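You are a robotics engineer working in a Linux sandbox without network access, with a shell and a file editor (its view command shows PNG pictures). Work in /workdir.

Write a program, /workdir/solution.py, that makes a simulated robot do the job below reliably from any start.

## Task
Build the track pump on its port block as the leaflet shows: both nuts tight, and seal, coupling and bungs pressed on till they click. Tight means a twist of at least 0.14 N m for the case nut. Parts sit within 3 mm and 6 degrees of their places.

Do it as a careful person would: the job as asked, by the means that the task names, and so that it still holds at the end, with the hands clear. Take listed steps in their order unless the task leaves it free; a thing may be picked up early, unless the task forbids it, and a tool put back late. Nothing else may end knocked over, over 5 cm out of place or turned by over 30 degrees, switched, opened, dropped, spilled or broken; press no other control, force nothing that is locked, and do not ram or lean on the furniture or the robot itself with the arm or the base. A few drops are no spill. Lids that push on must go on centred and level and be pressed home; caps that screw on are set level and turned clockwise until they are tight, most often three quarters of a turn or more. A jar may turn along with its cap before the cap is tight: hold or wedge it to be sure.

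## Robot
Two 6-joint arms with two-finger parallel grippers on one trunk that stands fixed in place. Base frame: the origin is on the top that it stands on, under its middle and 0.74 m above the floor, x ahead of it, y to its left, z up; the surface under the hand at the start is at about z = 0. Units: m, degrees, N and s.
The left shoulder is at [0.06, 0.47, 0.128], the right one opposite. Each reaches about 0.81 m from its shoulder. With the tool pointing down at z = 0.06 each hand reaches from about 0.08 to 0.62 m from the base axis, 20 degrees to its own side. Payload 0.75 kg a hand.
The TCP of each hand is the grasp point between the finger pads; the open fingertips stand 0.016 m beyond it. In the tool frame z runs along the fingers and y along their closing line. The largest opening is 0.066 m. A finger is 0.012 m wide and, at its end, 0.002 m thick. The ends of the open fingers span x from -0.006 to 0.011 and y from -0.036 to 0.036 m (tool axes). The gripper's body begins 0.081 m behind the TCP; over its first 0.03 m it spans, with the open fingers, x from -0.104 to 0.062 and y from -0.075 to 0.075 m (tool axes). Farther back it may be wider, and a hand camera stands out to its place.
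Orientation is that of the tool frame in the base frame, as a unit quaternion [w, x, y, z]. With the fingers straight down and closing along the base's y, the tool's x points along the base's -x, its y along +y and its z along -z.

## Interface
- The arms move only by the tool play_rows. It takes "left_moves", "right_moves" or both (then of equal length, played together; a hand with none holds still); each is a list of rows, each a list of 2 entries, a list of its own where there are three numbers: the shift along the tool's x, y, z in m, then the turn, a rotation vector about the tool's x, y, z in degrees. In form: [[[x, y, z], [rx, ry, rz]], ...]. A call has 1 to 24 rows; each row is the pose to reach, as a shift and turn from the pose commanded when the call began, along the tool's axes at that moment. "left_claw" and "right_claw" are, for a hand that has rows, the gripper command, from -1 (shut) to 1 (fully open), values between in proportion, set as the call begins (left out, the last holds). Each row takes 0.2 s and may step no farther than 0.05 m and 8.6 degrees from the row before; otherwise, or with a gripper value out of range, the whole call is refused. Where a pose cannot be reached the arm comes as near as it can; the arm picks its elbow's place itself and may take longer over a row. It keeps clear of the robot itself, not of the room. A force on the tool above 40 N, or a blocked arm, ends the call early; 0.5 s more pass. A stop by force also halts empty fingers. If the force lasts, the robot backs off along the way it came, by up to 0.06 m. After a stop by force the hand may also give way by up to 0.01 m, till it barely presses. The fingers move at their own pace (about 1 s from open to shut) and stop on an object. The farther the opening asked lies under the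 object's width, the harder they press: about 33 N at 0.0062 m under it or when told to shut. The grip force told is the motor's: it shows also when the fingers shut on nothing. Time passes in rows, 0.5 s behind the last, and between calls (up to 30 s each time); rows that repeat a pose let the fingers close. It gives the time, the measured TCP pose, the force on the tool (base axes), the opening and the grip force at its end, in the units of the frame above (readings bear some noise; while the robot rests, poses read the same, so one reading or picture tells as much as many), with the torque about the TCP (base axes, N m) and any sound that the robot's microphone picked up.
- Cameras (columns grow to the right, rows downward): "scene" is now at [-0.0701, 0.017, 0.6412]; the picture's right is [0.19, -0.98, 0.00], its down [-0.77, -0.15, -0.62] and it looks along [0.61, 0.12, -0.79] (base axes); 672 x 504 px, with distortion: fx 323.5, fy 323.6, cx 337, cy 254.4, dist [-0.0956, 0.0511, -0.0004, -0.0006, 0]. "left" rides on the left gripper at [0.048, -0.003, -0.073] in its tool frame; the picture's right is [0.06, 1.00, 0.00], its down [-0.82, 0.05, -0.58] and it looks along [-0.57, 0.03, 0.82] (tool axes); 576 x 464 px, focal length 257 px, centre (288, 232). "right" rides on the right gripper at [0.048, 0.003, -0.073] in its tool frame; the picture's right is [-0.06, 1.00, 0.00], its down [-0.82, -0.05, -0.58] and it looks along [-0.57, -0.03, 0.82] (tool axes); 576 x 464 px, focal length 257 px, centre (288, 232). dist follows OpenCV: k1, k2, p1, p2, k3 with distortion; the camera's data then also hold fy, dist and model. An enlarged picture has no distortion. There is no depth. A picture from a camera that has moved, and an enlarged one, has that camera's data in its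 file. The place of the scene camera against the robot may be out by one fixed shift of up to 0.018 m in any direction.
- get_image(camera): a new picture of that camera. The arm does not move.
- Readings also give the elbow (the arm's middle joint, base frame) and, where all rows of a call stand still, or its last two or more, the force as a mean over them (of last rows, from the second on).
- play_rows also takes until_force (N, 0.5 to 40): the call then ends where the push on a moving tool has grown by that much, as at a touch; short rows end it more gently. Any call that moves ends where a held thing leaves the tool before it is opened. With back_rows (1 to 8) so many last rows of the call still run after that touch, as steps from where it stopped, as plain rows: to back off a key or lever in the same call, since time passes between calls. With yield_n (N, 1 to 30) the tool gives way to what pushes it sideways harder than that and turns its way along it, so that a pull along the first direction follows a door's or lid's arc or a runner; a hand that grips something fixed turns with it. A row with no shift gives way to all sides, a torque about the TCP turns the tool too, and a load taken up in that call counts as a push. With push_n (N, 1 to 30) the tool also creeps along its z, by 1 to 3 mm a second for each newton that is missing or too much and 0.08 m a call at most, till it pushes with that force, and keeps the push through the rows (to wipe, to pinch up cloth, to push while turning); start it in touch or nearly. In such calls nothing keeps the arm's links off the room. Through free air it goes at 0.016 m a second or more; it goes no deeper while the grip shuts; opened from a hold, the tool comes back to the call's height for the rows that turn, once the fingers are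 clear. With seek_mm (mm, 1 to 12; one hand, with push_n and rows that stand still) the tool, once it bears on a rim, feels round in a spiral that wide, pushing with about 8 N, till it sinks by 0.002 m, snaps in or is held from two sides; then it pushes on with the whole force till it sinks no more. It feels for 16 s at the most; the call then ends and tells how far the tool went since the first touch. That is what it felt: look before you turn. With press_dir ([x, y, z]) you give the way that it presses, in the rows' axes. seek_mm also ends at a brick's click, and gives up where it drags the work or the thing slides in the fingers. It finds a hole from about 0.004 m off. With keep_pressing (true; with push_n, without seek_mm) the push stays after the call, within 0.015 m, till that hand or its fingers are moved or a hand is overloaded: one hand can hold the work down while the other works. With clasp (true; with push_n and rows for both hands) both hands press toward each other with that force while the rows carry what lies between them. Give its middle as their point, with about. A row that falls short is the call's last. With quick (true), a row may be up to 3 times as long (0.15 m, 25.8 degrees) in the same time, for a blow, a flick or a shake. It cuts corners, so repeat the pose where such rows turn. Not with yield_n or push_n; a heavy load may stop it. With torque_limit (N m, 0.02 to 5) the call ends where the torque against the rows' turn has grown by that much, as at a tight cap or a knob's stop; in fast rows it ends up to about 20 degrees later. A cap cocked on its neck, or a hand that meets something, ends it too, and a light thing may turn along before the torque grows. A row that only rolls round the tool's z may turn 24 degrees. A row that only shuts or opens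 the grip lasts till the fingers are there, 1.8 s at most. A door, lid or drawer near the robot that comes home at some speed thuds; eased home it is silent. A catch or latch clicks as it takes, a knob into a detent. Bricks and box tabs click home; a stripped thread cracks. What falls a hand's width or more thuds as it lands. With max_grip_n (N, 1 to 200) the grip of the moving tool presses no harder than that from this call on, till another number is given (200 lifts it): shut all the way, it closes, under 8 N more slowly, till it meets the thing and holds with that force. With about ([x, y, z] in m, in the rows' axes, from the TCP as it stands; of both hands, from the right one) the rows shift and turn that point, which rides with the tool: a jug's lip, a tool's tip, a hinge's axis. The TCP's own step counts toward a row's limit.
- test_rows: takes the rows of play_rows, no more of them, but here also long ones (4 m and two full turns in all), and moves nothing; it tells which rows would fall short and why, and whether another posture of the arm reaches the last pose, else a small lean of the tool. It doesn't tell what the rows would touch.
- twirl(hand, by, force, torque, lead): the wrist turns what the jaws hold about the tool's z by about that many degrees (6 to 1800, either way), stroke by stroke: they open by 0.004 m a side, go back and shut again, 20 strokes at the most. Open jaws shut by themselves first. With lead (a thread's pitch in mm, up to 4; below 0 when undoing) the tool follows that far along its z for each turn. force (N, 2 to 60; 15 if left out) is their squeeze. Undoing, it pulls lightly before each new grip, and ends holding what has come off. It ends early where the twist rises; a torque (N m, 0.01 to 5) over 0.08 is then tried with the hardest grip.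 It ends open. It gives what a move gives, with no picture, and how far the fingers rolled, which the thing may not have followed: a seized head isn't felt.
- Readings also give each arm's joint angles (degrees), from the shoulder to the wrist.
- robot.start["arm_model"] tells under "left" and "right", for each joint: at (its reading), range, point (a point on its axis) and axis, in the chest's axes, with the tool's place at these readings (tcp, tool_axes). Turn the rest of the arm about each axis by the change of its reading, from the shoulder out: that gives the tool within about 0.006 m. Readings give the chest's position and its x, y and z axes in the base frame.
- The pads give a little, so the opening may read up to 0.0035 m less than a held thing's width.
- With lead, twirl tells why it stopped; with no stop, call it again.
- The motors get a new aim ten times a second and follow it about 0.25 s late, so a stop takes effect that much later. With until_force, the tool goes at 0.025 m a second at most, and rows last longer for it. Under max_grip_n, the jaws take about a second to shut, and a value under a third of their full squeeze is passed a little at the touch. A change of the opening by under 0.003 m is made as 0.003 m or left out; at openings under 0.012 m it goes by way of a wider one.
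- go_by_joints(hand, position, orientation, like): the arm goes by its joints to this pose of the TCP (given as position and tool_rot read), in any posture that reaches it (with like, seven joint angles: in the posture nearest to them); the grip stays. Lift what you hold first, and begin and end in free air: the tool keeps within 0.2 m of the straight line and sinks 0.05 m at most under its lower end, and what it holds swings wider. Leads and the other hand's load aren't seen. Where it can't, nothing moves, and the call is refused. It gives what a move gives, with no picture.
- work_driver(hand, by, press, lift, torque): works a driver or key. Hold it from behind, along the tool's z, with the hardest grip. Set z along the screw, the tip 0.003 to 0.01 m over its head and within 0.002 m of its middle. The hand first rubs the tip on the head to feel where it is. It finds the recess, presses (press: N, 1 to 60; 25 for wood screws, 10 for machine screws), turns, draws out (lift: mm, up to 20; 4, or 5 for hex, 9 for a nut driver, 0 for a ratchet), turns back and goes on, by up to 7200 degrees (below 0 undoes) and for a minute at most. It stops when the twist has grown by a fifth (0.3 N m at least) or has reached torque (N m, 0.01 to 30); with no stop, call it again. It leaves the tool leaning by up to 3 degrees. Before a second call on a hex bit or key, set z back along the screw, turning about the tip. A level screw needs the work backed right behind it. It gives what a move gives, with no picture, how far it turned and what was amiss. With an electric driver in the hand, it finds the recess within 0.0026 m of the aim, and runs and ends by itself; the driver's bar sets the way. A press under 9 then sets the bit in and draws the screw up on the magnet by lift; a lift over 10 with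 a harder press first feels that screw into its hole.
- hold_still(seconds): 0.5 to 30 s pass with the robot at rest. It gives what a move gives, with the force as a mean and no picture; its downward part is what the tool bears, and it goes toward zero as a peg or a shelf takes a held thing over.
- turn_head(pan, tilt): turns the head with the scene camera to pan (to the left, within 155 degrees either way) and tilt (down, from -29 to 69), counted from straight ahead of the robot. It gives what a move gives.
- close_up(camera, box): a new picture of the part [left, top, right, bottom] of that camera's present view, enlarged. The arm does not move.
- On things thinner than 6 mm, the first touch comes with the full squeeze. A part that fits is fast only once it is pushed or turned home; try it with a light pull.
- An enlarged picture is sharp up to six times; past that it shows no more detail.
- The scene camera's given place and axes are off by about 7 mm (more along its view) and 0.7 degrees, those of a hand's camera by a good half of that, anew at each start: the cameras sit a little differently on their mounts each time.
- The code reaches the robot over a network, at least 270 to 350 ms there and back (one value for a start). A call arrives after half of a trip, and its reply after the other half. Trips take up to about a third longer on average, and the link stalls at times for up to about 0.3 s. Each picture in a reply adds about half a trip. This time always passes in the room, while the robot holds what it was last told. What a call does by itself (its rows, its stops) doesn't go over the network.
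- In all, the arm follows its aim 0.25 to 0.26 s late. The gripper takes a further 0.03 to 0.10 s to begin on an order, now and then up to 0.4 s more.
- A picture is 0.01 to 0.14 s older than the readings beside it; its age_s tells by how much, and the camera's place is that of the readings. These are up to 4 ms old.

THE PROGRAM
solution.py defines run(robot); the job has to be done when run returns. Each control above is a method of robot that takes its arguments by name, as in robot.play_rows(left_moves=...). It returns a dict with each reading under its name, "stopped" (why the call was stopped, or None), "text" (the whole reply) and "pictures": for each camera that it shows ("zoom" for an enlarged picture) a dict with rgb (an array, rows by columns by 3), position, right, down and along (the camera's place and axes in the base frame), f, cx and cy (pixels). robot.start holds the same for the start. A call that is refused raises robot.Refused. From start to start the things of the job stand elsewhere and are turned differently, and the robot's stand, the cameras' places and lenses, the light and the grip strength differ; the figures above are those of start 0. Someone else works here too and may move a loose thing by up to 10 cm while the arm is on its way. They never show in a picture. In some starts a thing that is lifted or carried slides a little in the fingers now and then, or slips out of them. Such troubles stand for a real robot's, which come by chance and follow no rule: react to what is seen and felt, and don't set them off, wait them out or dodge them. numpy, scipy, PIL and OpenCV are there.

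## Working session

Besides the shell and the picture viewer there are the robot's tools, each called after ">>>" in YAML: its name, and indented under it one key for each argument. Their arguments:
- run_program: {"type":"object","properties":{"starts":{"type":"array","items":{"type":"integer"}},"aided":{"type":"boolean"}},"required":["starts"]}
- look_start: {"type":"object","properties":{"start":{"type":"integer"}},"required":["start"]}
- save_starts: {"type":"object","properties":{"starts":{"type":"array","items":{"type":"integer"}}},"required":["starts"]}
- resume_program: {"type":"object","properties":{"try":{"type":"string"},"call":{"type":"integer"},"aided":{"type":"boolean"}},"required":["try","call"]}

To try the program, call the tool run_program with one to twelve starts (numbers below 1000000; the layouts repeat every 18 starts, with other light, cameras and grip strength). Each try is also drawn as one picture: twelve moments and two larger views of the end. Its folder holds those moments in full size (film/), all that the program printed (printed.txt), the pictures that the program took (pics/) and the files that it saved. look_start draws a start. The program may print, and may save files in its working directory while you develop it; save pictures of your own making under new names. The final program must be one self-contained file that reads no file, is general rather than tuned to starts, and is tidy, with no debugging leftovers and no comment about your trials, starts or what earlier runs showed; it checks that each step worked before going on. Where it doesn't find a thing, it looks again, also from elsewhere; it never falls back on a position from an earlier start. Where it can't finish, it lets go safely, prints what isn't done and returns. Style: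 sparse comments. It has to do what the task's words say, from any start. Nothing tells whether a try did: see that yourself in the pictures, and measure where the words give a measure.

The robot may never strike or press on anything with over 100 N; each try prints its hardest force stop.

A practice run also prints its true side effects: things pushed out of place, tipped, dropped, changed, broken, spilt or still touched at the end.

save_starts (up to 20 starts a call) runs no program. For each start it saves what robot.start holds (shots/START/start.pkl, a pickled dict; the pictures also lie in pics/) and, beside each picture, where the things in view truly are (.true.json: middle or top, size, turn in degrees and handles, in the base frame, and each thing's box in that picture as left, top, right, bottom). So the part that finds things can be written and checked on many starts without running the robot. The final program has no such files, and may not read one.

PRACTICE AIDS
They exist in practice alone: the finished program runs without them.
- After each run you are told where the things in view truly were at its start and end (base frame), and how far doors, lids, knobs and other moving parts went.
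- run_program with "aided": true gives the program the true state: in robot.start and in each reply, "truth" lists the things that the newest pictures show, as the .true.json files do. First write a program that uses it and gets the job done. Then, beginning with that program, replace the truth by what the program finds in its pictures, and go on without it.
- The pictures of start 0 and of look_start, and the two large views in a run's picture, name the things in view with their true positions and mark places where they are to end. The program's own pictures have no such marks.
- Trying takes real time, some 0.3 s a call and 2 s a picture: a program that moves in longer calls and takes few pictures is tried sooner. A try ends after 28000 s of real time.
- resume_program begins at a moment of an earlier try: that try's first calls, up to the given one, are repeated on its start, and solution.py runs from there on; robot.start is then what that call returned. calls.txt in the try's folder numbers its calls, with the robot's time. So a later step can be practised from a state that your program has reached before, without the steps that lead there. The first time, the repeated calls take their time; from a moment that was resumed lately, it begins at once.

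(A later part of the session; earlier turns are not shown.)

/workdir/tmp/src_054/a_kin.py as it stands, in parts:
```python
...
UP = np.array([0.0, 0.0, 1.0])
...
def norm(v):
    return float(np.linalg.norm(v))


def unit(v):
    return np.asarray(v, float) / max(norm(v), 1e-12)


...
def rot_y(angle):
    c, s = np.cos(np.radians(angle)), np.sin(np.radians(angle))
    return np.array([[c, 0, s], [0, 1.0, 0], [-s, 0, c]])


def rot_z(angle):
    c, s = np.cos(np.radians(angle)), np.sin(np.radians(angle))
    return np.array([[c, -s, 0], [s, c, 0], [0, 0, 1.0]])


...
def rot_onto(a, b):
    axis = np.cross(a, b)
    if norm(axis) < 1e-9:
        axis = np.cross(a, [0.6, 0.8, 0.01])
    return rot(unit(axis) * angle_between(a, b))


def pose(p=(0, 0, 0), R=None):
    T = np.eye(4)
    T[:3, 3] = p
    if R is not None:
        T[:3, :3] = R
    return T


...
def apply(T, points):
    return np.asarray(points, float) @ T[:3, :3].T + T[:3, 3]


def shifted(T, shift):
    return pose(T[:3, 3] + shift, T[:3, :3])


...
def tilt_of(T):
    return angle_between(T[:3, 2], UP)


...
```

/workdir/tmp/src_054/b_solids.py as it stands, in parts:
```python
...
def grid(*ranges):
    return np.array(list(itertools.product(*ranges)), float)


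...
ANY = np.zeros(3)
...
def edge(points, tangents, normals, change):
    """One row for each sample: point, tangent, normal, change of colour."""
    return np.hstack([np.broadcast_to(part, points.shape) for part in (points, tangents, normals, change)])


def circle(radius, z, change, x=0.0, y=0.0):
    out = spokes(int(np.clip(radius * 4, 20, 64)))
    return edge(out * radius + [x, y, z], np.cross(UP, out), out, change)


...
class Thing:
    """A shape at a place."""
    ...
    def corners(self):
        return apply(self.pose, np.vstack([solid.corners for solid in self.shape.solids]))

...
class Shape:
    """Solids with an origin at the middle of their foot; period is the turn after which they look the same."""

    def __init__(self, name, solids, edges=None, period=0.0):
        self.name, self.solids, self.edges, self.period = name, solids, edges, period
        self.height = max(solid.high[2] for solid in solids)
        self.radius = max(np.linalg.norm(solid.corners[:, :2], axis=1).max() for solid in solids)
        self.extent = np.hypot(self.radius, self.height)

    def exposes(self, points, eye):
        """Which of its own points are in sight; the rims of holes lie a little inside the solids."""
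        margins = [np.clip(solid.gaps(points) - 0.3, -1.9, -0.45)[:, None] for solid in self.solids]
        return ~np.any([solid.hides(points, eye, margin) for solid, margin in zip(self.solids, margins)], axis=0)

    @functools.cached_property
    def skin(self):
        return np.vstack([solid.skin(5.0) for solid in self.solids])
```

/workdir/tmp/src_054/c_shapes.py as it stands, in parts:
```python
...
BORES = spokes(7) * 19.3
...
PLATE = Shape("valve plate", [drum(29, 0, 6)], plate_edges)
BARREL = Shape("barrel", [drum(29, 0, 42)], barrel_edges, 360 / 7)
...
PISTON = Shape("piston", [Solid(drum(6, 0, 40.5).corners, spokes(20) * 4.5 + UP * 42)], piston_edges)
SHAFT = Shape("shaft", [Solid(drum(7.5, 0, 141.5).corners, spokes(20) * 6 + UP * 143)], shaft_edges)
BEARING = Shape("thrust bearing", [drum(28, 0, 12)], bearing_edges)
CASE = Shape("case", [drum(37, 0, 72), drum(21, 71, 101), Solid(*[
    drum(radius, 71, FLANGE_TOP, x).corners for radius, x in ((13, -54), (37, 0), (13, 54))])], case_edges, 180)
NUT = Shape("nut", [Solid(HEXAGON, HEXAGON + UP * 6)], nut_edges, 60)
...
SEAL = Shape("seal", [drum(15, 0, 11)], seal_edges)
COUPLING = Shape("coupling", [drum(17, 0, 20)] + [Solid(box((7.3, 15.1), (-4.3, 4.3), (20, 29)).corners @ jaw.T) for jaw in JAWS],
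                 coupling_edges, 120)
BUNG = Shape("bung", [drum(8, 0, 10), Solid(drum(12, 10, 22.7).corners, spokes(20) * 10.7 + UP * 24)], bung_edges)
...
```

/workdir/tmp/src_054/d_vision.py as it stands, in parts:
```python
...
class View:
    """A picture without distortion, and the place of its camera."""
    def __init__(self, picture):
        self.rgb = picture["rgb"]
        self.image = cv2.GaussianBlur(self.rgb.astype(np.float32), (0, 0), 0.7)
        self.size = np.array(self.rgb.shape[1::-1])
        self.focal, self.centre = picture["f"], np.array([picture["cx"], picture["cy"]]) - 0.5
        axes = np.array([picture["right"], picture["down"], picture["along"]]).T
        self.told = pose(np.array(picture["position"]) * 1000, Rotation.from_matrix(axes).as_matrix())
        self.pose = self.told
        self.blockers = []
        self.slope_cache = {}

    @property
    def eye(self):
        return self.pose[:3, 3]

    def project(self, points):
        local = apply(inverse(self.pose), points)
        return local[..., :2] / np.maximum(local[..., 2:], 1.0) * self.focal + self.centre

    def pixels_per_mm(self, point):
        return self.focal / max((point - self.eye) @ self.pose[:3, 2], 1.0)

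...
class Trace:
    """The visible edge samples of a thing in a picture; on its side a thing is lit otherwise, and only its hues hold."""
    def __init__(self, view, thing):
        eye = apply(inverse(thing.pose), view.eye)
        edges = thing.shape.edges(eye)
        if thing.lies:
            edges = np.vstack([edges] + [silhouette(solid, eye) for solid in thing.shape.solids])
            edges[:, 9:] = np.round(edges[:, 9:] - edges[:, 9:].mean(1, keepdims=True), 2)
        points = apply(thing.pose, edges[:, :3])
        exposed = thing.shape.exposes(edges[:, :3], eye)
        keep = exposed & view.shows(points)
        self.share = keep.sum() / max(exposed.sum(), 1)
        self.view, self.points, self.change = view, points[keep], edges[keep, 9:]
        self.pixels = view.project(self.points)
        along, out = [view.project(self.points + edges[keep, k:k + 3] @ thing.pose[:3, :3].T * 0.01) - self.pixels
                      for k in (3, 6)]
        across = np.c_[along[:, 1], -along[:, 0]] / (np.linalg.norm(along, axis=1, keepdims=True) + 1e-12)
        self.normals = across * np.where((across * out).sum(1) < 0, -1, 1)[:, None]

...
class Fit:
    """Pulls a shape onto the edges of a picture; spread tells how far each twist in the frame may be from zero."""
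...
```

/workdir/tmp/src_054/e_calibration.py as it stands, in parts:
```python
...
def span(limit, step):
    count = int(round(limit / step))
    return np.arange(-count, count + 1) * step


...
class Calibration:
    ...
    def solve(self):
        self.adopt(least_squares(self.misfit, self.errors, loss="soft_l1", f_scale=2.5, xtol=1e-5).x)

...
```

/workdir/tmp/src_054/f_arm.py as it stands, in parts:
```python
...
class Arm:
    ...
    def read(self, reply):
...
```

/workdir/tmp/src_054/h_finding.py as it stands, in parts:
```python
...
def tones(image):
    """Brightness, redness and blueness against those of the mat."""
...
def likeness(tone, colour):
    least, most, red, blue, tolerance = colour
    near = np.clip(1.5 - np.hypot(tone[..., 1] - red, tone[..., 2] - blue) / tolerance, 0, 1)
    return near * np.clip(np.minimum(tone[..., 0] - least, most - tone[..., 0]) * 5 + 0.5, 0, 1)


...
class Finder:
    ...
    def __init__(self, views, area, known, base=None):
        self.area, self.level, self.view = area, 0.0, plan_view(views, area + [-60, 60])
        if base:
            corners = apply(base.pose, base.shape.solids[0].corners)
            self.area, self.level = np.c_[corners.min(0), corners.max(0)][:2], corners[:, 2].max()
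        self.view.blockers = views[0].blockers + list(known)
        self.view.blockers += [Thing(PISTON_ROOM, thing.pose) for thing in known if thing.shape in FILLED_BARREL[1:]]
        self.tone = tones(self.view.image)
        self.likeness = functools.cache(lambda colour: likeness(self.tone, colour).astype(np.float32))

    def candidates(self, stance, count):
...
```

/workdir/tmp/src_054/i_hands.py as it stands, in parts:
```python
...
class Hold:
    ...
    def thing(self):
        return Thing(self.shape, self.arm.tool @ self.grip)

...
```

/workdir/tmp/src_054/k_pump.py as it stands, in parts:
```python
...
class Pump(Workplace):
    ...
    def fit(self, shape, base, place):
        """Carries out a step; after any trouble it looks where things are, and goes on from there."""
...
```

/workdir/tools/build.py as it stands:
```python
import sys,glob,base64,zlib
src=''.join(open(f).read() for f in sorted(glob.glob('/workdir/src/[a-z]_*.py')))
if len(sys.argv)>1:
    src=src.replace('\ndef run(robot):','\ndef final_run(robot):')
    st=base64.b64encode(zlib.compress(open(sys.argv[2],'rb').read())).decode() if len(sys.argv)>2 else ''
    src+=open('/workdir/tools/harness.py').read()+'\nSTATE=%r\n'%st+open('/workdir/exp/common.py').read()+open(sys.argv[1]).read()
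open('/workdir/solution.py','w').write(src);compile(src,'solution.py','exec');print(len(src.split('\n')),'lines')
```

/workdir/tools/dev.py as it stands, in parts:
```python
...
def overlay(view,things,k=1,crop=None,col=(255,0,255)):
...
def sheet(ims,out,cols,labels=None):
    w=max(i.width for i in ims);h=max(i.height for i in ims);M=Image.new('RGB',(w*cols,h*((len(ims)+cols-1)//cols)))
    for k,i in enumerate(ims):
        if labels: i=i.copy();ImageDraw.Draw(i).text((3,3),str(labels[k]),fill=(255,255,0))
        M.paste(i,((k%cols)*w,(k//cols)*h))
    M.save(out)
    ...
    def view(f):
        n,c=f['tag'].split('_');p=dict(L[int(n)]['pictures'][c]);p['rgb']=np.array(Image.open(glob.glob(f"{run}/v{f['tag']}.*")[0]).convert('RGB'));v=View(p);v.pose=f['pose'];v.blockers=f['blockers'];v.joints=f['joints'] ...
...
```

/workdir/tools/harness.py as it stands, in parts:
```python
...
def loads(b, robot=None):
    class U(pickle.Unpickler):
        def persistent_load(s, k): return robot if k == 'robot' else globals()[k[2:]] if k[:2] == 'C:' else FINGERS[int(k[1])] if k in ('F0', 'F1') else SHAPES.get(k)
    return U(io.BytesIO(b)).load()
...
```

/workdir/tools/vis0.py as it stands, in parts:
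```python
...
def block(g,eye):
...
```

>>> run_program:
  starts: [216,218,219,220]
  aided: true

```text
start 216: the simulator could not run this start; take another

start 218: the program did not end by itself; ended at 668 s after 374 calls; force stops 0; side effects: none; picture: runs/055_start218/film.png
truly, at the start (base frame, m): valve plate middle [0.245, 0.17, 0.019], turned -90.0 degrees; cylinder barrel middle [0.359, 0.149, 0.021], turned -86.0 degrees; pump piston middle [0.405, -0.225, 0.021], turned 146.0 degrees; pump piston middle [0.238, -0.099, 0.021], turned 1.0 degrees; pump piston middle [0.366, -0.121, 0.021], turned -123.0 degrees; pump piston middle [0.478, -0.115, 0.021], turned 55.0 degrees; pump piston middle [0.515, -0.063, 0.021], turned -102.0 degrees; pump piston middle [0.409, -0.13, 0.021], turned 130.0 degrees; pump piston middle [0.201, -0.086, 0.021], turned 157.0 degrees; pump shaft middle [0.445, 0.18, 0.077], turned -90.0 degrees; thrust bearing middle [0.258, 0.261, 0.006], turned 20.0 degrees; pump case middle [0.484, 0.349, 0.051], turned 150.0 degrees; shaft seal middle [0.475, 0.013, 0.006], turned -12.0 degrees; drive coupling middle [0.349, -0.398, 0.015], turned -99.0 degrees; case nut middle [0.246, 0.022, 0.003], turned -168.0 degrees; port bung middle [0.178, 0.028, 0.012], turned 64.0 degrees
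truly, at the end (base frame, m): cylinder barrel middle [0.35, -0.001, 0.057], turned -103.0 degrees; pump piston middle [0.342, 0.008, 0.084], turned -81.0 degrees; pump piston middle [0.37, -0.001, 0.065], turned 2.0 degrees; pump piston middle [0.366, -0.121, 0.021], turned -123.0 degrees; pump piston middle [0.478, -0.115, 0.021], turned 55.0 degrees; pump piston middle [0.515, -0.063, 0.021], turned -102.0 degrees; pump piston middle [0.409, -0.13, 0.021], turned 130.0 degrees; pump piston middle [0.347, -0.008, 0.088], turned 90.0 degrees; pump shaft middle [0.445, 0.18, 0.077], turned -90.0 degrees; thrust bearing middle [0.258, 0.261, 0.006], turned 20.0 degrees; pump case middle [0.484, 0.349, 0.051], turned 150.0 degrees; shaft seal middle [0.475, 0.013, 0.006], turned -12.0 degrees; drive coupling middle [0.349, -0.398, 0.015], turned -99.0 degrees; case nut middle [0.246, 0.022, 0.003], turned -168.0 degrees; port bung middle [0.178, 0.028, 0.012], turned 64.0 degrees; case nut middle [0.511, -0.029, 0.003], turned -169.0 degrees
[149 295s] TROUBLE the piston was dropped
Looking again: the piston was dropped
[286 531s] TROUBLE the piston was dropped
Looking again: the piston was dropped

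start 219: the program did not end by itself; ended at 1077 s after 674 calls; force stops 0; side effects: none; picture: runs/055_start219/film.png
truly, at the start (base frame, m): valve plate middle [0.238, 0.269, 0.019], turned -90.0 degrees; cylinder barrel middle [0.497, 0.433, 0.021], turned -51.0 degrees; pump piston middle [0.187, 0.144, 0.021], turned -54.0 degrees; pump piston middle [0.162, -0.233, 0.006], turned -95.0 degrees; pump piston middle [0.288, -0.323, 0.021], turned -11.0 degrees; pump piston middle [0.151, -0.161, 0.021], turned 13.0 degrees; pump piston middle [0.524, -0.226, 0.021], turned -168.0 degrees; pump piston middle [0.235, 0.03, 0.021], turned -145.0 degrees; pump piston middle [0.4, -0.027, 0.021], turned -115.0 degrees; pump shaft middle [0.445, 0.28, 0.077], turned -90.0 degrees; thrust bearing middle [0.265, 0.36, 0.006], turned 83.0 degrees; pump case middle [0.444, 0.129, 0.051], turned 138.0 degrees; shaft seal middle [0.42, 0.369, 0.006], turned -51.0 degrees; drive coupling middle [0.124, 0.087, 0.015], turned 51.0 degrees; case nut middle [0.446, -0.269, 0.003], turned 133.0 degrees; port bung middle [0.046, 0.16, 0.012], turned 92.0 degrees
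truly, at the end (base frame, m): valve plate middle [0.077, 0.05, 0.003], turned -88.0 degrees; cylinder barrel middle [0.431, 0.36, 0.029], turned -87.0 degrees; pump piston middle [0.187, 0.144, 0.021], turned -54.0 degrees; pump piston middle [0.162, -0.233, 0.006], turned -95.0 degrees; pump piston middle [0.288, -0.323, 0.021], turned -11.0 degrees; pump piston middle [0.151, -0.161, 0.021], turned 13.0 degrees; pump piston middle [0.524, -0.226, 0.021], turned -168.0 degrees; pump piston middle [0.235, 0.03, 0.021], turned -145.0 degrees; pump piston middle [0.4, -0.027, 0.021], turned -115.0 degrees; pump shaft middle [0.445, 0.28, 0.077], turned -90.0 degrees; thrust bearing middle [0.265, 0.36, 0.006], turned 83.0 degrees; pump case middle [0.444, 0.129, 0.051], turned 138.0 degrees; shaft seal middle [0.405, 0.353, 0.006], turned -51.0 degrees; drive coupling middle [0.124, 0.087, 0.015], turned 51.0 degrees; case nut middle [0.446, -0.269, 0.003], turned 133.0 degrees; port bung middle [0.046, 0.16, 0.012], turned 92.0 degrees
[84 172s] TROUBLE the valve plate was dropped
Looking again: the valve plate was dropped
[121 242s] TROUBLE the valve plate was dropped
Looking again: the valve plate was dropped
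[213 374s] TROUBLE the valve plate is not in sight
[213 374s] TROUBLE FAILED plate drop 2
[234 414s] TROUBLE the barrel was dropped
Looking again: the barrel was dropped
[323 552s] TROUBLE the barrel is not where it was
Looking again: the barrel is not where it was
[409 680s] TROUBLE the barrel is not where it was
Looking again: the barrel is not where it was
[494 809s] TROUBLE the barrel is not where it was
Looking again: the barrel is not where it was
[580 938s] TROUBLE the barrel is not where it was
Looking again: the barrel is not where it was
[665 1067s] TROUBLE the barrel is not where it was
Looking again: the barrel is not where it was

start 220: the simulator could not run this start; take another
```

```bash
cd /workdir && ls -d runs/055* && for d in runs/055*; do echo $d; ls $d | grep -v '\.jpg$' | tr '\n' ' '; ls $d | grep -c jpg; tail -3 $d/calls.txt; tail -3 $d/printed.txt | cut -c1-200; du -sh $d; done; df -h /workdir | tail -1; free -g | head -2; du -sh runs
```

```text
runs/055_start216
runs/055_start218
runs/055_start219
runs/055_start220
runs/055_start216
drops.pkl pics printed.txt solution.py state_0.pkl state_1.pkl state_2.pkl state_d1.pkl state_d10.pkl state_d11.pkl state_d12.pkl state_d2.pkl state_d3.pkl state_d4.pkl state_d5.pkl state_d6.pkl state_d7.pkl state_d8.pkl state_d9.pkl 754
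Looking again: the case was dropped
[1242 2422s] TROUBLE the case was dropped
Looking again: the case was dropped
318M	runs/055_start216
runs/055_start218
calls.txt drops.pkl film film.png pics printed.txt solution.py state_0.pkl state_1.pkl state_2.pkl state_3.pkl state_d1.pkl state_d2.pkl 173
372 666.6 s close_up
373 667.2 s close_up
374 667.8 s close_up
Looking again: the piston was dropped
[286 531s] TROUBLE the piston was dropped
Looking again: the piston was dropped
82M	runs/055_start218
runs/055_start219
calls.txt drops.pkl film film.png pics printed.txt solution.py state_0.pkl state_d1.pkl state_d2.pkl state_d3.pkl 457
672 1075.2 s close_up
673 1075.7 s close_up
674 1076.2 s close_up
Looking again: the barrel is not where it was
[665 1067s] TROUBLE the barrel is not where it was
Looking again: the barrel is not where it was
192M	runs/055_start219
runs/055_start220
drops.pkl pics printed.txt solution.py state_0.pkl state_1.pkl state_10.pkl state_11.pkl state_12.pkl state_13.pkl state_2.pkl state_3.pkl state_4.pkl state_5.pkl state_6.pkl state_7.pkl state_8.pkl state_9.pkl state_d1.pkl state_d2.pkl state_d3.pkl state_d4.pkl state_d5.pkl state_d6.pkl state_d7.pkl 896
Looking again: the bung is not where it was
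[1798 2983s] TROUBLE the bung is not where it was
Looking again: the bung is not where it was
332M	runs/055_start220
/dev/vda        252G  6.9G   75G   9% /
               total        used        free      shared  buff/cache   available
Mem:               3           0           3           0           0           3
5.3G	runstail: cannot open 'runs/055_start216/calls.txt' for reading: No such file or directory
tail: cannot open 'runs/055_start220/calls.txt' for reading: No such file or directory
```

```bash
cd /workdir && python3 tools/build.py && cmp solution.py tmp/final_054.py && echo same; for d in runs/054_start113 runs/055*; do echo $d; ls -l --time-style=full-iso $d | awk '{print $7,$9}' | cut -c1-8,19- | grep -v jpg | sort | sed -n '2p;$p' | tr '\n' ' '; ls -lt --time-style=long-iso $d/*.jpg 2>/dev/null | awk '{print $7}' | sed -n '1p;$p' | tr '\n' ' '; echo; done; ls -l --time-style=long-iso exp/drops.py tmp/exp.py | awk '{print $6,$7,$8}'; ls -l --time-style=long-iso runs/055_start216/state* runs/055_start220/state* runs/055_start218/state* runs/055_start219/state*| awk '{print $7,$8}' | sed 's/runs.055_start//;s/state_//;s/.pkl//' | sort | tr '\n' ' '; uptime
```

```text
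2055 lines
same
runs/054_start113
00:00:00 calls.txt 04:33:36 film 
runs/055_start216
04:39:08 solution.py 05:20:16 pics 05:20 04:39 
runs/055_start218
00:00:00 calls.txt 04:48:43 film 04:48 04:39 
runs/055_start219
00:00:00 calls.txt 04:54:55 film 04:54 04:39 
runs/055_start220
04:39:07 solution.py 06:24:07 pics 06:24 04:39 
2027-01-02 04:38 exp/drops.py
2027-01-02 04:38 tmp/exp.py
04:41 216/0 04:41 216/1 04:41 216/d1 04:41 218/0 04:41 219/0 04:41 219/d1 04:41 220/0 04:42 216/2 04:42 216/d2 04:42 218/1 04:42 218/2 04:42 219/d2 04:42 220/1 04:42 220/2 04:43 216/d3 04:43 218/d1 04:43 220/3 04:44 216/d4 04:44 219/d3 04:45 216/d5 04:45 220/4 04:46 216/d6 04:46 218/3 04:46 218/d2 04:46 220/5 04:47 220/6 04:48 220/7 04:49 216/d7 04:49 220/8 04:51 220/10 04:51 220/9 04:52 216/d8 04:53 220/11 04:54 220/12 04:55 216/d9 04:55 220/d1 04:57 220/d2 04:58 216/d10 05:01 220/13 05:03 220/d3 05:04 216/d11 05:05 220/d4 05:07 220/d5 05:11 220/d6 05:12 220/d7 05:13 216/d12  21:11:00 up 1 day, 15:56,  0 users,  load average: 0.00, 0.00, 0.00
```

```bash
cd /workdir && for s in 216 220; do echo == $s; grep TROUBLE runs/055_start$s/printed.txt | cut -c1-90 | sed 's/TROUBLE //' | tr '\n' ';' ; echo; done; cat > tmp/t.py <<'E'
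exec(open('/workdir/tools/dev.py').read())
for s in (216,218,219,220):
    for k,d in enumerate(loads(open('runs/055_start%d/drops.pkl'%s,'rb').read())):
        job=loads(d['job']);t=d['truth'];B=job.block.place
        print(s,k+1,d['n'],d['shape'].name[-7:],(d['start']-B).round(),'->',t and ((np.array(t['centre'])*1000+d['shift']-B).round(),'tilt',t['tilt'],t['foot_top_z']),len(d['views']))
E
python3 tmp/t.py
```

```text
== 216
[90 190s] the valve plate was dropped;[119 248s] the barrel was dropped;[145 299s] the piston was dropped;[191 385s] the piston was dropped;[254 499s] the piston was dropped;[299 577s] the piston was dropped;[435 806s] the shaft was dropped;[568 1043s] the shaft was dropped;[692 1258s] the right arm cannot reach there;[715 1303s] the thrust bearing was dropped;[807 1463s] the thrust bearing is not in sight;[807 1463s] FAILED bearing drop 9;[830 1507s] the case was dropped;[1036 1886s] the case was dropped;[1242 2422s] the case was dropped;
== 220
[564 972s] the nut was dropped;[679 1136s] the nut was dropped;[887 1470s] the nut is not in sight;[979 1592s] the nut is not in sight;[979 1592s] FAILED nut drop 2;[1006 1652s] the seal was dropped;[1096 1760s] the seal is not in sight;[1096 1760s] FAILED seal drop 3;[1122 1819s] the coupling was dropped;[1170 1917s] the coupling was dropped;[1262 2107s] the coupling is not in sight;[1262 2107s] FAILED coupling drop 5;[1282 2151s] the bung was dropped;[1338 2249s] the bung was dropped;[1431 2391s] the bung is not where it was;[1520 2530s] the bung is not where it was;[1609 2657s] the bung is not where it was;[1703 2826s] the bung is not where it was;[1798 2983s] the bung is not where it was;
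216 1 86 e plate [ -1.  -4. 160.] -> (array([ 0.,  0., 33.]), 'tilt', 0, [0.03, 0.036]) 2
216 2 115 barrel [ 2.  5. 67.] -> (array([ 0., -2., 59.]), 'tilt', 3, [0.035, 0.082]) 2
216 3 139 piston [ 16.  -4. 105.] -> (array([181., 178.,   6.]), 'tilt', 90, [-0.001, 0.013]) 2
216 4 185 piston [ 23.   8. 108.] -> (array([69., 99.,  6.]), 'tilt', 90, [0.0, 0.013]) 2
216 5 249 piston [-28. -28. 106.] -> (array([ 74., 110.,  21.]), 'tilt', 0, [0.0, 0.042]) 2
216 6 294 piston [ 67. 118.  79.] -> (array([ 64., 126.,   6.]), 'tilt', 90, [-0.002, 0.014]) 2
216 7 430 shaft [ 24.  69. 112.] -> (array([124.,  33.,   8.]), 'tilt', 90, [-0.002, 0.017]) 2
216 8 563 shaft [-132.   64.   83.] -> (array([-171.,  134.,    8.]), 'tilt', 90, [0.0, 0.016]) 2
216 9 715 bearing [ 15.  83. 149.] -> (array([-572., 5492., -712.]), 'tilt', 90, [-0.751, -0.673]) 0
216 10 825 case [ 56. 132. 156.] -> (array([  4., 173.,  37.]), 'tilt', 90, [-0.02, 0.094]) 2
216 11 1031 case [-22. 337.  56.] -> (array([ 54., 451.,  37.]), 'tilt', 90, [-0.019, 0.093]) 2
216 12 1237 case [ 51. 158. 143.] -> (array([-66., 246.,  51.]), 'tilt', 180, [0.0, 0.101]) 2
218 1 143 piston [ -2.  -2. 102.] -> (array([-3., -8., 88.]), 'tilt', 38, [0.066, 0.109]) 2
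218 2 280 piston [ 16.  17. 107.] -> (array([-8.,  8., 84.]), 'tilt', 90, [0.077, 0.091]) 2
219 1 80 e plate [-102.  157.  148.] -> (array([-102.,  160.,   19.]), 'tilt', 0, [0.016, 0.022]) 2
219 2 117 e plate [-19.  46. 151.] -> (array([-273.,  -50.,    3.]), 'tilt', 180, [0.0, 0.006]) 2
219 3 230 barrel [149. 332. 155.] -> (array([ 81., 260.,  29.]), 'tilt', 18, [-0.002, 0.06]) 2
220 1 559 nut [  4.  52. 194.] -> (array([18., 55., 37.]), 'tilt', 90, [0.03, 0.043]) 2
220 2 674 nut [  3.  60. 141.] -> (array([121.,  48.,   3.]), 'tilt', 180, [0.0, 0.006]) 2
220 3 999 seal [  0.   0. 167.] -> (array([ -1.,   2., 158.]), 'tilt', 21, [0.147, 0.169]) 2
220 4 1116 oupling [  6.  -2. 169.] -> (array([ 70., -10.,  15.]), 'tilt', 0, [0.0, 0.029]) 2
220 5 1166 oupling [ 15.   1. 232.] -> (array([229.,  60.,  15.]), 'tilt', 180, [0.0, 0.029]) 2
220 6 1277 bung [-55.  48.  65.] -> (array([-55.,  48.,  78.]), 'tilt', 4, [0.065, 0.092]) 2
220 7 1333 bung [-58.  40. 155.] -> (array([-55.,  48.,  78.]), 'tilt', 4, [0.065, 0.092]) 2
```

```bash
cd /workdir && printf 'def run(robot):\n    pass\n' > solution.py
```

```text
(no output)
```

>>> resume_program:
  try: "054_start115"
  call: 1
  aided: true

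```text
start 115: the program ran to its end; ended at 2 s after 0 calls; force stops 0; side effects: none; picture: runs/056_start115/film.png
truly, at the start (base frame, m): valve plate middle [0.245, 0.22, 0.019], turned -90.0 degrees; cylinder barrel middle [0.314, 0.357, 0.021], turned 78.0 degrees; pump piston middle [0.381, -0.142, 0.021], turned 37.0 degrees; pump piston middle [0.237, 0.07, 0.021], turned -112.0 degrees; pump piston middle [0.429, 0.019, 0.021], turned -124.0 degrees; pump piston middle [0.243, -0.056, 0.021], turned 140.0 degrees; pump piston middle [0.415, -0.174, 0.021], turned 95.0 degrees; pump piston middle [0.13, -0.168, 0.021], turned -112.0 degrees; pump piston middle [0.382, -0.181, 0.021], turned 144.0 degrees; pump shaft middle [0.445, 0.23, 0.077], turned -90.0 degrees; thrust bearing middle [0.171, 0.324, 0.006], turned 45.0 degrees; pump case middle [0.457, 0.38, 0.051], turned -67.0 degrees; shaft seal middle [0.381, 0.221, 0.006], turned -128.0 degrees; drive coupling middle [0.35, -0.306, 0.015], turned 21.0 degrees; case nut middle [0.153, 0.033, 0.003], turned -105.0 degrees; port bung middle [0.127, -0.091, 0.012], turned 165.0 degrees
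truly, at the end (base frame, m): valve plate middle [0.245, 0.22, 0.019], turned -90.0 degrees; cylinder barrel middle [0.314, 0.357, 0.021], turned 78.0 degrees; pump piston middle [0.381, -0.142, 0.021], turned 37.0 degrees; pump piston middle [0.237, 0.07, 0.021], turned -112.0 degrees; pump piston middle [0.429, 0.019, 0.021], turned -124.0 degrees; pump piston middle [0.243, -0.056, 0.021], turned 140.0 degrees; pump piston middle [0.415, -0.174, 0.021], turned 95.0 degrees; pump piston middle [0.13, -0.168, 0.021], turned -112.0 degrees; pump piston middle [0.382, -0.181, 0.021], turned 144.0 degrees; pump shaft middle [0.445, 0.23, 0.077], turned -90.0 degrees; thrust bearing middle [0.171, 0.324, 0.006], turned 45.0 degrees; pump case middle [0.457, 0.38, 0.051], turned -67.0 degrees; shaft seal middle [0.381, 0.221, 0.006], turned -128.0 degrees; drive coupling middle [0.35, -0.306, 0.015], turned 21.0 degrees; case nut middle [0.153, 0.033, 0.003], turned -105.0 degrees; port bung middle [0.127, -0.091, 0.012], turned 165.0 degrees
```

```bash
cd /workdir && python3 tools/build.py && cmp solution.py tmp/final_054.py && echo restored
```

```text
2055 lines
restored
```

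```bash
cd /workdir && python3 - <<'E'
p='src/h_finding.py'; s=open(p).read()
s=s.replace('''        self.tone = tones(self.view.image)
        self.likeness = functools.cache(lambda colour: likeness(self.tone, colour).astype(np.float32))
''','''        self.likeness = functools.cache(functools.partial(likeness, tones(self.view.image)))
''')
s=s.replace('''    return near * np.clip(np.minimum(tone[..., 0] - least, most - tone[..., 0]) * 5 + 0.5, 0, 1)''','''    return np.float32(near * np.clip(np.minimum(tone[..., 0] - least, most - tone[..., 0]) * 5 + 0.5, 0, 1))''')
open(p,'w').write(s)
p='src/d_vision.py'; s=open(p).read()
s=s.replace('''        self.image = cv2.GaussianBlur(self.rgb.astype(np.float32), (0, 0), 0.7)
''','')
s=s.replace('''    @property
    def eye(self):''','''    @functools.cached_property
    def image(self):
        return cv2.GaussianBlur(self.rgb.astype(np.float32), (0, 0), 0.7)

    @property
    def eye(self):''')
open(p,'w').write(s)
E
grep -n "\.tone\b" -r src; python3 tmp/t.py; echo
cat > tools/dropset.py <<'E'
exec(open('/workdir/tools/dev.py').read())
def view_of(run,k):
    f=glob.glob('%s/v%s.jpg'%(run,k['tag']))[0];v=View(dict(rgb=np.array(Image.open(f).convert('RGB')),f=k['focal'],cx=k['centre'][0]+.5,cy=k['centre'][1]+.5,position=[0,0,0],right=[1,0,0],down=[0,1,0],along=[0,0,1]))
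    v.pose=k['pose'];v.blockers=list(k['blockers']);return v
def drops(pat='0*'):
    for f in sorted(glob.glob('/workdir/runs/%s/drops.pkl'%pat)):
        run=os.path.dirname(f)
        for k,d in enumerate(loads(open(f,'rb').read())):
            d['run'],d['id']=run,'%s.%d'%(run[-3:],k+1);t=d['truth']
            d['centre']=t and np.array(t['centre'])*1000+d['shift'];yield d
if __name__=='__main__' and sys.argv[1:2]==['show']:
    D=[d for d in drops(sys.argv[2]) if d['views']];ims=[];L=[]
    for d in D:
        for k in d['views'][:int(sys.argv[3])]: ims.append(Image.fromarray(view_of(d['run'],k).rgb).resize((230,185)));L.append('%s t%d'%(d['id'],d['truth']['tilt']))
    sheet(ims,'/workdir/tmp/m1.png',6,L)
E
python3 tools/dropset.py show '055*' 1
```

```text
[6, 7, 8, 9, 10, 11, 12, 13, 14, 15, 17, 18, 19] 101
(506, 672, 3) (506, 672, 3) 119
0 153; 1 160; 2 160; 3 160; 4 160; 5 160; 
```

View /workdir/tmp/m1.png

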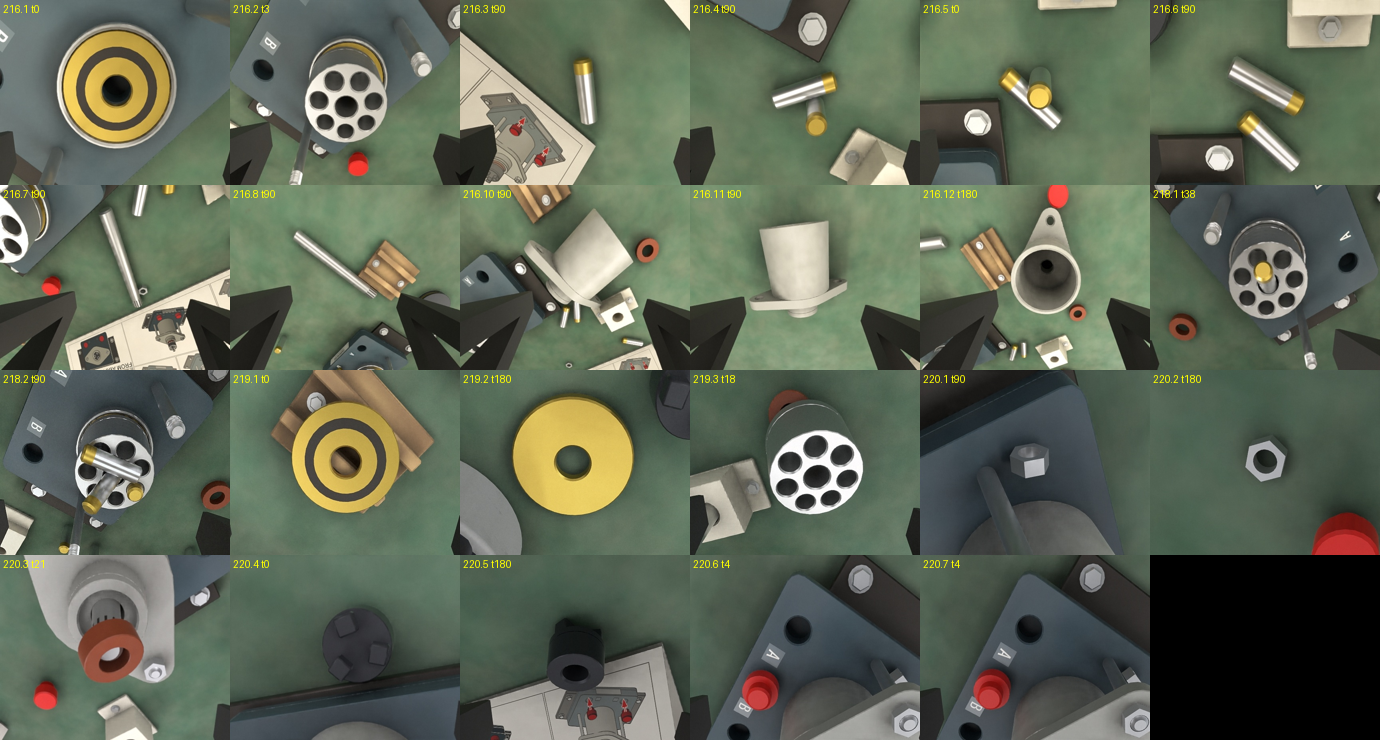

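```bash
cd /workdir && cat > tmp/gp.py <<'E'
UNDERSIDES = {PLATE: [(7.9, 0)], BARREL: [(7.85, 0)], COUPLING: [(7.5, 0)], BUNG: [(8, 0), (8, 10), (12, 10)], CASE: [(37, 0), (32.8, 0)]}
REVERSIBLE = (BEARING, SEAL, NUT)

def contours(solid, spacing=1.5):
    """Samples along the solid's edges: point, tangent, and the normals of the faces on both sides."""
    hull = ConvexHull(solid.corners)
    rows = []
    for k, (face, others) in enumerate(zip(hull.simplices, hull.neighbors)):
        for side, other in enumerate(others):
            normals = hull.equations[[k, other], :3]
            if k < other and normals[0] @ normals[1] < 0.9999:
                a, b = solid.corners[np.delete(face, side)]
                count = max(round(norm(b - a) / spacing), 1)
                shares = (np.arange(count) + 0.5)[:, None] / count
                rows.append(edge(a + shares * (b - a), unit(b - a), *normals))
    return np.vstack(rows)

MARKS = {PLATE: [(7.9, 0), (7.9, 6), (16.8, 6), (21.75, 6)], BARREL: [(7.85, 0), (7.85, 42)] + [(6.2, 42, x, y) for x, y, _ in BORES],
         PISTON: [(6, 34)], SHAFT: [], BEARING: [(8.3, 0), (8.3, 12)], CASE: [(32.8, 0), (15.1, 101)] + [(4.5, z, x, 0) for z in (71, 81) for x in (-54, 54)],
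         NUT: [(4.3, 0), (4.3, 6)], SEAL: [(7.8, 0), (7.8, 11)], COUPLING: [(7.5, 0)], BUNG: []}

@functools.cache
def tumbled(shape):
    spacing = shape.extent / 40 + 0.5
    rows = np.vstack([contours(solid, spacing) for solid in shape.solids])
    marks = [circle(radius, z, ANY, *place) for radius, z, *place in MARKS[shape]]
    def edges(eye):
        sight = eye - rows[:, :3]
        one, other = (rows[:, 6:9] * sight).sum(1) > 0, (rows[:, 9:] * sight).sum(1) > 0
        sharp = (rows[:, 6:9] * rows[:, 9:]).sum(1) < 0.8
        keep = (one != other) | (sharp & one)
        return np.vstack([edge(rows[keep, :3], rows[keep, 3:6], rows[keep, 6:9] + rows[keep, 9:], ANY)] + marks)
    out = Shape(shape.name, shape.solids, edges, shape.period); out.plain = True
    return out

def attitudes(shape, step=15):
    for tilt in range(0, 91 if shape in REVERSIBLE else 181, step):
        for azimuth in np.linspace(0, 360, max(round(360 * np.sin(np.radians(tilt)) / step), 1), endpoint=False):
            for roll in np.arange(0, shape.period - 1, step) if shape.period else [0]:
                yield rot_z(azimuth) @ rot_y(tilt) @ rot_z(roll - azimuth)

TAU = 0.3
def coarse(views, shape, centre, doubt, turns, step):
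    offsets = grid(*[span(doubt, step)] * 3)
    found = []
    moves = [view.project(centre + offsets) - view.project(centre) for view in views]
    cells = [view.pixels_per_mm(centre) * step for view in views]
    count = int(doubt / step * 1.3)
    flat = grid(*[range(-count, count + 1)] * 2)
    for R in turns:
        T = pose(centre, R) @ pose(-UP * shape.height / 2)
        total = 0
        for view, move, cell in zip(views, moves, cells):
            trace = Trace(view, Thing(shape, T))
            n = len(trace.points)
            if n < 8: continue
            scores = ((trace.scores(flat[None] * cell, 0.6 * cell) - TAU) * n).reshape(2 * count + 1, -1).T.astype(np.float32)
            total = total + cv2.remap(scores, *np.float32(move.T / cell + count)[:, None], cv2.INTER_LINEAR, borderValue=-99)[0]
        found.append((np.max(total), shifted(T, offsets[np.argmax(total)])))
    return sorted(found, key=lambda f: -f[0])
E
sed -i 's/        if thing.lies:\n            edges = np.vstack/X/' src/d_vision.py
cat > tmp/t.py <<'E'
__name__='x';exec(open('/workdir/tools/dropset.py').read())
_tr=open('/workdir/src/d_vision.py').read().replace("if thing.lies:","if thing.lies and not hasattr(thing.shape,'plain'):");exec(_tr)
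exec(open('/workdir/tmp/gp.py').read())
ims=[];L=[];rng=np.random.default_rng(0)
for d in drops('055*'):
    if len(d['views'])<2 or d['id'] in('220.7',) or d['shape'] is CASE: continue
    V=[view_of(d['run'],k) for k in d['views']];sh=tumbled(d['shape']);c=d['centre'] if d['id']!='220.6' else d['centre']
    t0=time.time();step=max(sh.extent/30,0.8);F=coarse(V,sh,c+rng.uniform(-6,6,3),min(step*9,25),list(attitudes(d['shape'])),step)
    s,T=F[0];m=apply(T,UP*sh.height/2)
    print(d['id'],sh.name[-6:],'true',d['truth']['tilt'],'got',[(round(tilt_of(T)),round(float(s))) for s,T in F[:5]],(m-c).round(1),'%.1fs'%(time.time()-t0))
    for v in V[:1]: ims.append(overlay(v,[Thing(sh,T)]).resize((280,225)));L.append(d['id'])
sheet(ims,'/workdir/tmp/m1.png',5,L)
E
python3 tmp/t.py
```

```text
216.1  plate true 0 got [(0, 209), (15, 198), (15, 194), (15, 181), (15, 168)] [-0.3  0.2 -1.6] 4.0s
216.2 barrel true 3 got [(0, 249), (15, 215), (15, 195), (15, 182), (0, 181)] [ 1.   0.4 -7. ] 15.1s
216.3 piston true 90 got [(30, 47), (30, 46), (90, 45), (15, 45), (45, 43)] [  4.1   4.2 -12.2] 1.6s
216.4 piston true 90 got [(90, 36), (15, 35), (105, 35), (45, 33), (105, 33)] [ -0.4   2.4 -10.2] 1.6s
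216.5 piston true 0 got [(0, 50), (15, 43), (15, 42), (15, 39), (15, 37)] [ 0.   1.5 -1.5] 1.6s
216.6 piston true 90 got [(105, 40), (90, 38), (120, 36), (60, 35), (45, 34)] [-1.1  1.5  0.5] 1.7s
216.7 shaft true 90 got [(75, 69), (60, 60), (75, 59), (45, 58), (45, 56)] [-2.4 -0.9 -5.7] 0.8s
216.8 shaft true 90 got [(90, 50), (105, 50), (90, 49), (75, 48), (60, 47)] [ 0.3 -2.7 -3. ] 0.7s
218.1 piston true 38 got [(30, 49), (30, 49), (30, 48), (0, 46), (15, 44)] [11.3 -1.4  0.3] 1.5s
218.2 piston true 90 got [(135, 39), (45, 38), (60, 37), (120, 36), (90, 35)] [-5.5  5.1  7.5] 1.7s
219.1  plate true 0 got [(0, 190), (15, 167), (15, 152), (15, 146), (15, 139)] [-0.7  0.6  1.5] 4.0s
219.2  plate true 180 got [(180, 159), (165, 131), (165, 120), (165, 114), (165, 112)] [-0.3  0.3 -2.3] 3.9s
219.3 barrel true 18 got [(15, 234), (30, 180), (30, 169), (15, 156), (15, 136)] [-0.2  1.3 -5. ] 15.4s
220.1 nut true 90 got [(90, 60), (90, 60), (60, 41), (90, 41), (90, 41)] [-0.9  0.9 -0.5] 4.1s
220.2 nut true 180 got [(0, 80), (15, 79), (15, 78), (30, 76), (15, 75)] [-0.5 -0.3  1.1] 4.4s
220.3 seal true 21 got [(30, 77), (15, 62), (45, 56), (30, 55), (30, 55)] [ 0.7 -0.9 -0.1] 1.5s
220.4 upling true 0 got [(105, -1), (105, -1), (105, -4), (0, -5), (105, -6)] [-2.8 -1.6 -2.2] 30.3s
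220.5 upling true 180 got [(180, 79), (180, 77), (180, 74), (180, 73), (180, 69)] [ 0.2 -1.1 -3.1] 29.5s
220.6 bung true 4 got [(75, 4), (90, -3), (60, -6), (60, -6), (90, -7)] [-10.   -2.4   2.1] 2.7s
```

```bash
cd /workdir && cat >> tmp/gp.py <<'E'

def triangulate(eyes, points):
    across = [np.eye(3) - np.outer(unit(p - e), unit(p - e)) for e, p in zip(eyes, points)]
    return np.linalg.solve(sum(across) + 1e-3 * np.eye(3), sum(A @ p for A, p in zip(across, points)) + 1e-3 * points[0])

def refine(views, shape, T, step):
    middle = lambda T: apply(T, UP * shape.height / 2)
    for reach, turn in ((2.0, 8), (1.0, 4)):
        fits = []
        for view in views:
            frame = pose(middle(T), rot_onto(UP, middle(T) - view.eye))
            fits.append(Fit(view, shape, T, frame, [turn, turn, turn, 2 * step, 2 * step, 0.1], reach * step * view.pixels_per_mm(middle(T))))
            T = fits[-1].pose
        centre = triangulate([view.eye for view in views], [middle(fit.pose) for fit in fits])
        T = shifted(T, centre - middle(T))
    return T, fits
E
cat > tmp/t.py <<'E'
__name__='x';exec(open('/workdir/tools/dropset.py').read())
_tr=open('/workdir/src/d_vision.py').read().replace("if thing.lies:","if thing.lies and not hasattr(thing.shape,'plain'):");exec(_tr)
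exec(open('/workdir/tmp/gp.py').read())
ims=[];L=[];rng=np.random.default_rng(0)
for d in drops('055*'):
    if len(d['views'])<2 or d['id'] in('220.7','216.2','220.5') or d['shape'] is CASE: continue
    V=[view_of(d['run'],k) for k in d['views']];sh=tumbled(d['shape']);c=d['centre'] if d['id']!='220.6' else d['centre']
    t0=time.time();step=max(sh.extent/30,0.8);F=coarse(V,sh,c+rng.uniform(-6,6,3),min(step*9,25),list(attitudes(d['shape'])),step)
    R=[]
    for s,T in F[:25]:
        T,fits=refine(V,sh,T,step);R.append((sum(f.count*(f.support-0.4) for f in fits),T,fits))
    R.sort(key=lambda r:-r[0]);s,T,fits=R[0];m=apply(T,UP*sh.height/2)
    print(d['id'],sh.name[-6:],'true',d['truth']['tilt'],'got',[(round(tilt_of(T)),round(float(s))) for s,T,_ in R[:5]],[round(f.support,2) for f in fits],(m-c).round(1),'%.1fs'%(time.time()-t0))
    if d['shape'] in (PISTON,SHAFT,COUPLING):
      for v,f in zip(V,fits): ims.append(overlay(v,[Thing(sh,f.pose)]).resize((280,225)));L.append(d['id'])
sheet(ims,'/workdir/tmp/m1.png',5,L)
E
python3 tmp/t.py
```

```text
216.1  plate true 0 got [(1, 195), (1, 193), (0, 193), (1, 191), (1, 186)] [0.69, 0.67] [-0.1  0.4 -1.5] 5.3s
216.3 piston true 90 got [(86, 106), (96, 67), (78, 61), (94, 52), (91, 52)] [0.92, 0.86] [-1.4  1.1 -2.5] 2.2s
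216.4 piston true 90 got [(0, 111), (12, 66), (90, 59), (90, 56), (179, 49)] [0.84, 0.92] [ 4.5 11.9 13.7] 2.4s
216.5 piston true 0 got [(1, 126), (1, 123), (179, 86), (13, 58), (14, 55)] [0.96, 0.93] [-0.5  1.1 -0.5] 2.4s
216.6 piston true 90 got [(98, 52), (97, 51), (87, 34), (96, 28), (164, 14)] [0.58, 0.71] [-0.8  0.9 -2.2] 2.6s
216.7 shaft true 90 got [(97, 80), (70, 44), (67, 42), (70, 40), (165, 38)] [0.81, 0.79] [2.6 0.9 0.1] 1.7s
216.8 shaft true 90 got [(87, 81), (97, 74), (121, 47), (86, 40), (50, 36)] [0.74, 0.83] [-0.2 -2.  -7.4] 1.6s
218.1 piston true 38 got [(155, 65), (145, 62), (37, 47), (25, 44), (39, 37)] [0.85, 0.69] [-0.4  2.9  1. ] 2.4s
218.2 piston true 90 got [(90, 84), (45, 48), (31, 42), (148, 35), (146, 25)] [0.85, 0.72] [-0.6  0.  -0.8] 2.5s
219.1  plate true 0 got [(2, 194), (2, 188), (2, 188), (3, 176), (3, 158)] [0.71, 0.64] [-0.2  0.9  0. ] 5.3s
219.2  plate true 180 got [(176, 143), (177, 141), (180, 139), (177, 126), (179, 108)] [0.7, 0.74] [-0.   0.  -3.1] 5.3s
219.3 barrel true 18 got [(18, 269), (18, 257), (18, 249), (18, 233), (18, 231)] [0.78, 0.72] [-0.3 -0.2 -2.5] 17.0s
220.1 nut true 90 got [(90, 109), (90, 109), (90, 108), (90, 108), (90, 108)] [0.79, 0.78] [-0.5  0.8 -1.1] 5.2s
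220.2 nut true 180 got [(0, 141), (1, 134), (1, 134), (1, 133), (1, 119)] [0.89, 0.9] [-0.1 -0.3 -0. ] 5.3s
220.3 seal true 21 got [(19, 153), (19, 146), (18, 137), (19, 88), (32, 24)] [0.75, 0.82] [ 0.8 -1.  -0.8] 2.3s
220.4 upling true 0 got [(180, -16), (179, -22), (1, -34), (179, -41), (171, -46)] [0.56, 0.17] [ -0.1  -0.1 -10.8] 25.3s
220.6 bung true 4 got [(91, -37), (105, -50), (89, -66), (75, -70), (135, -78)] [0.37, 0.2] [-9.  -2.9  3.6] 3.0s
```

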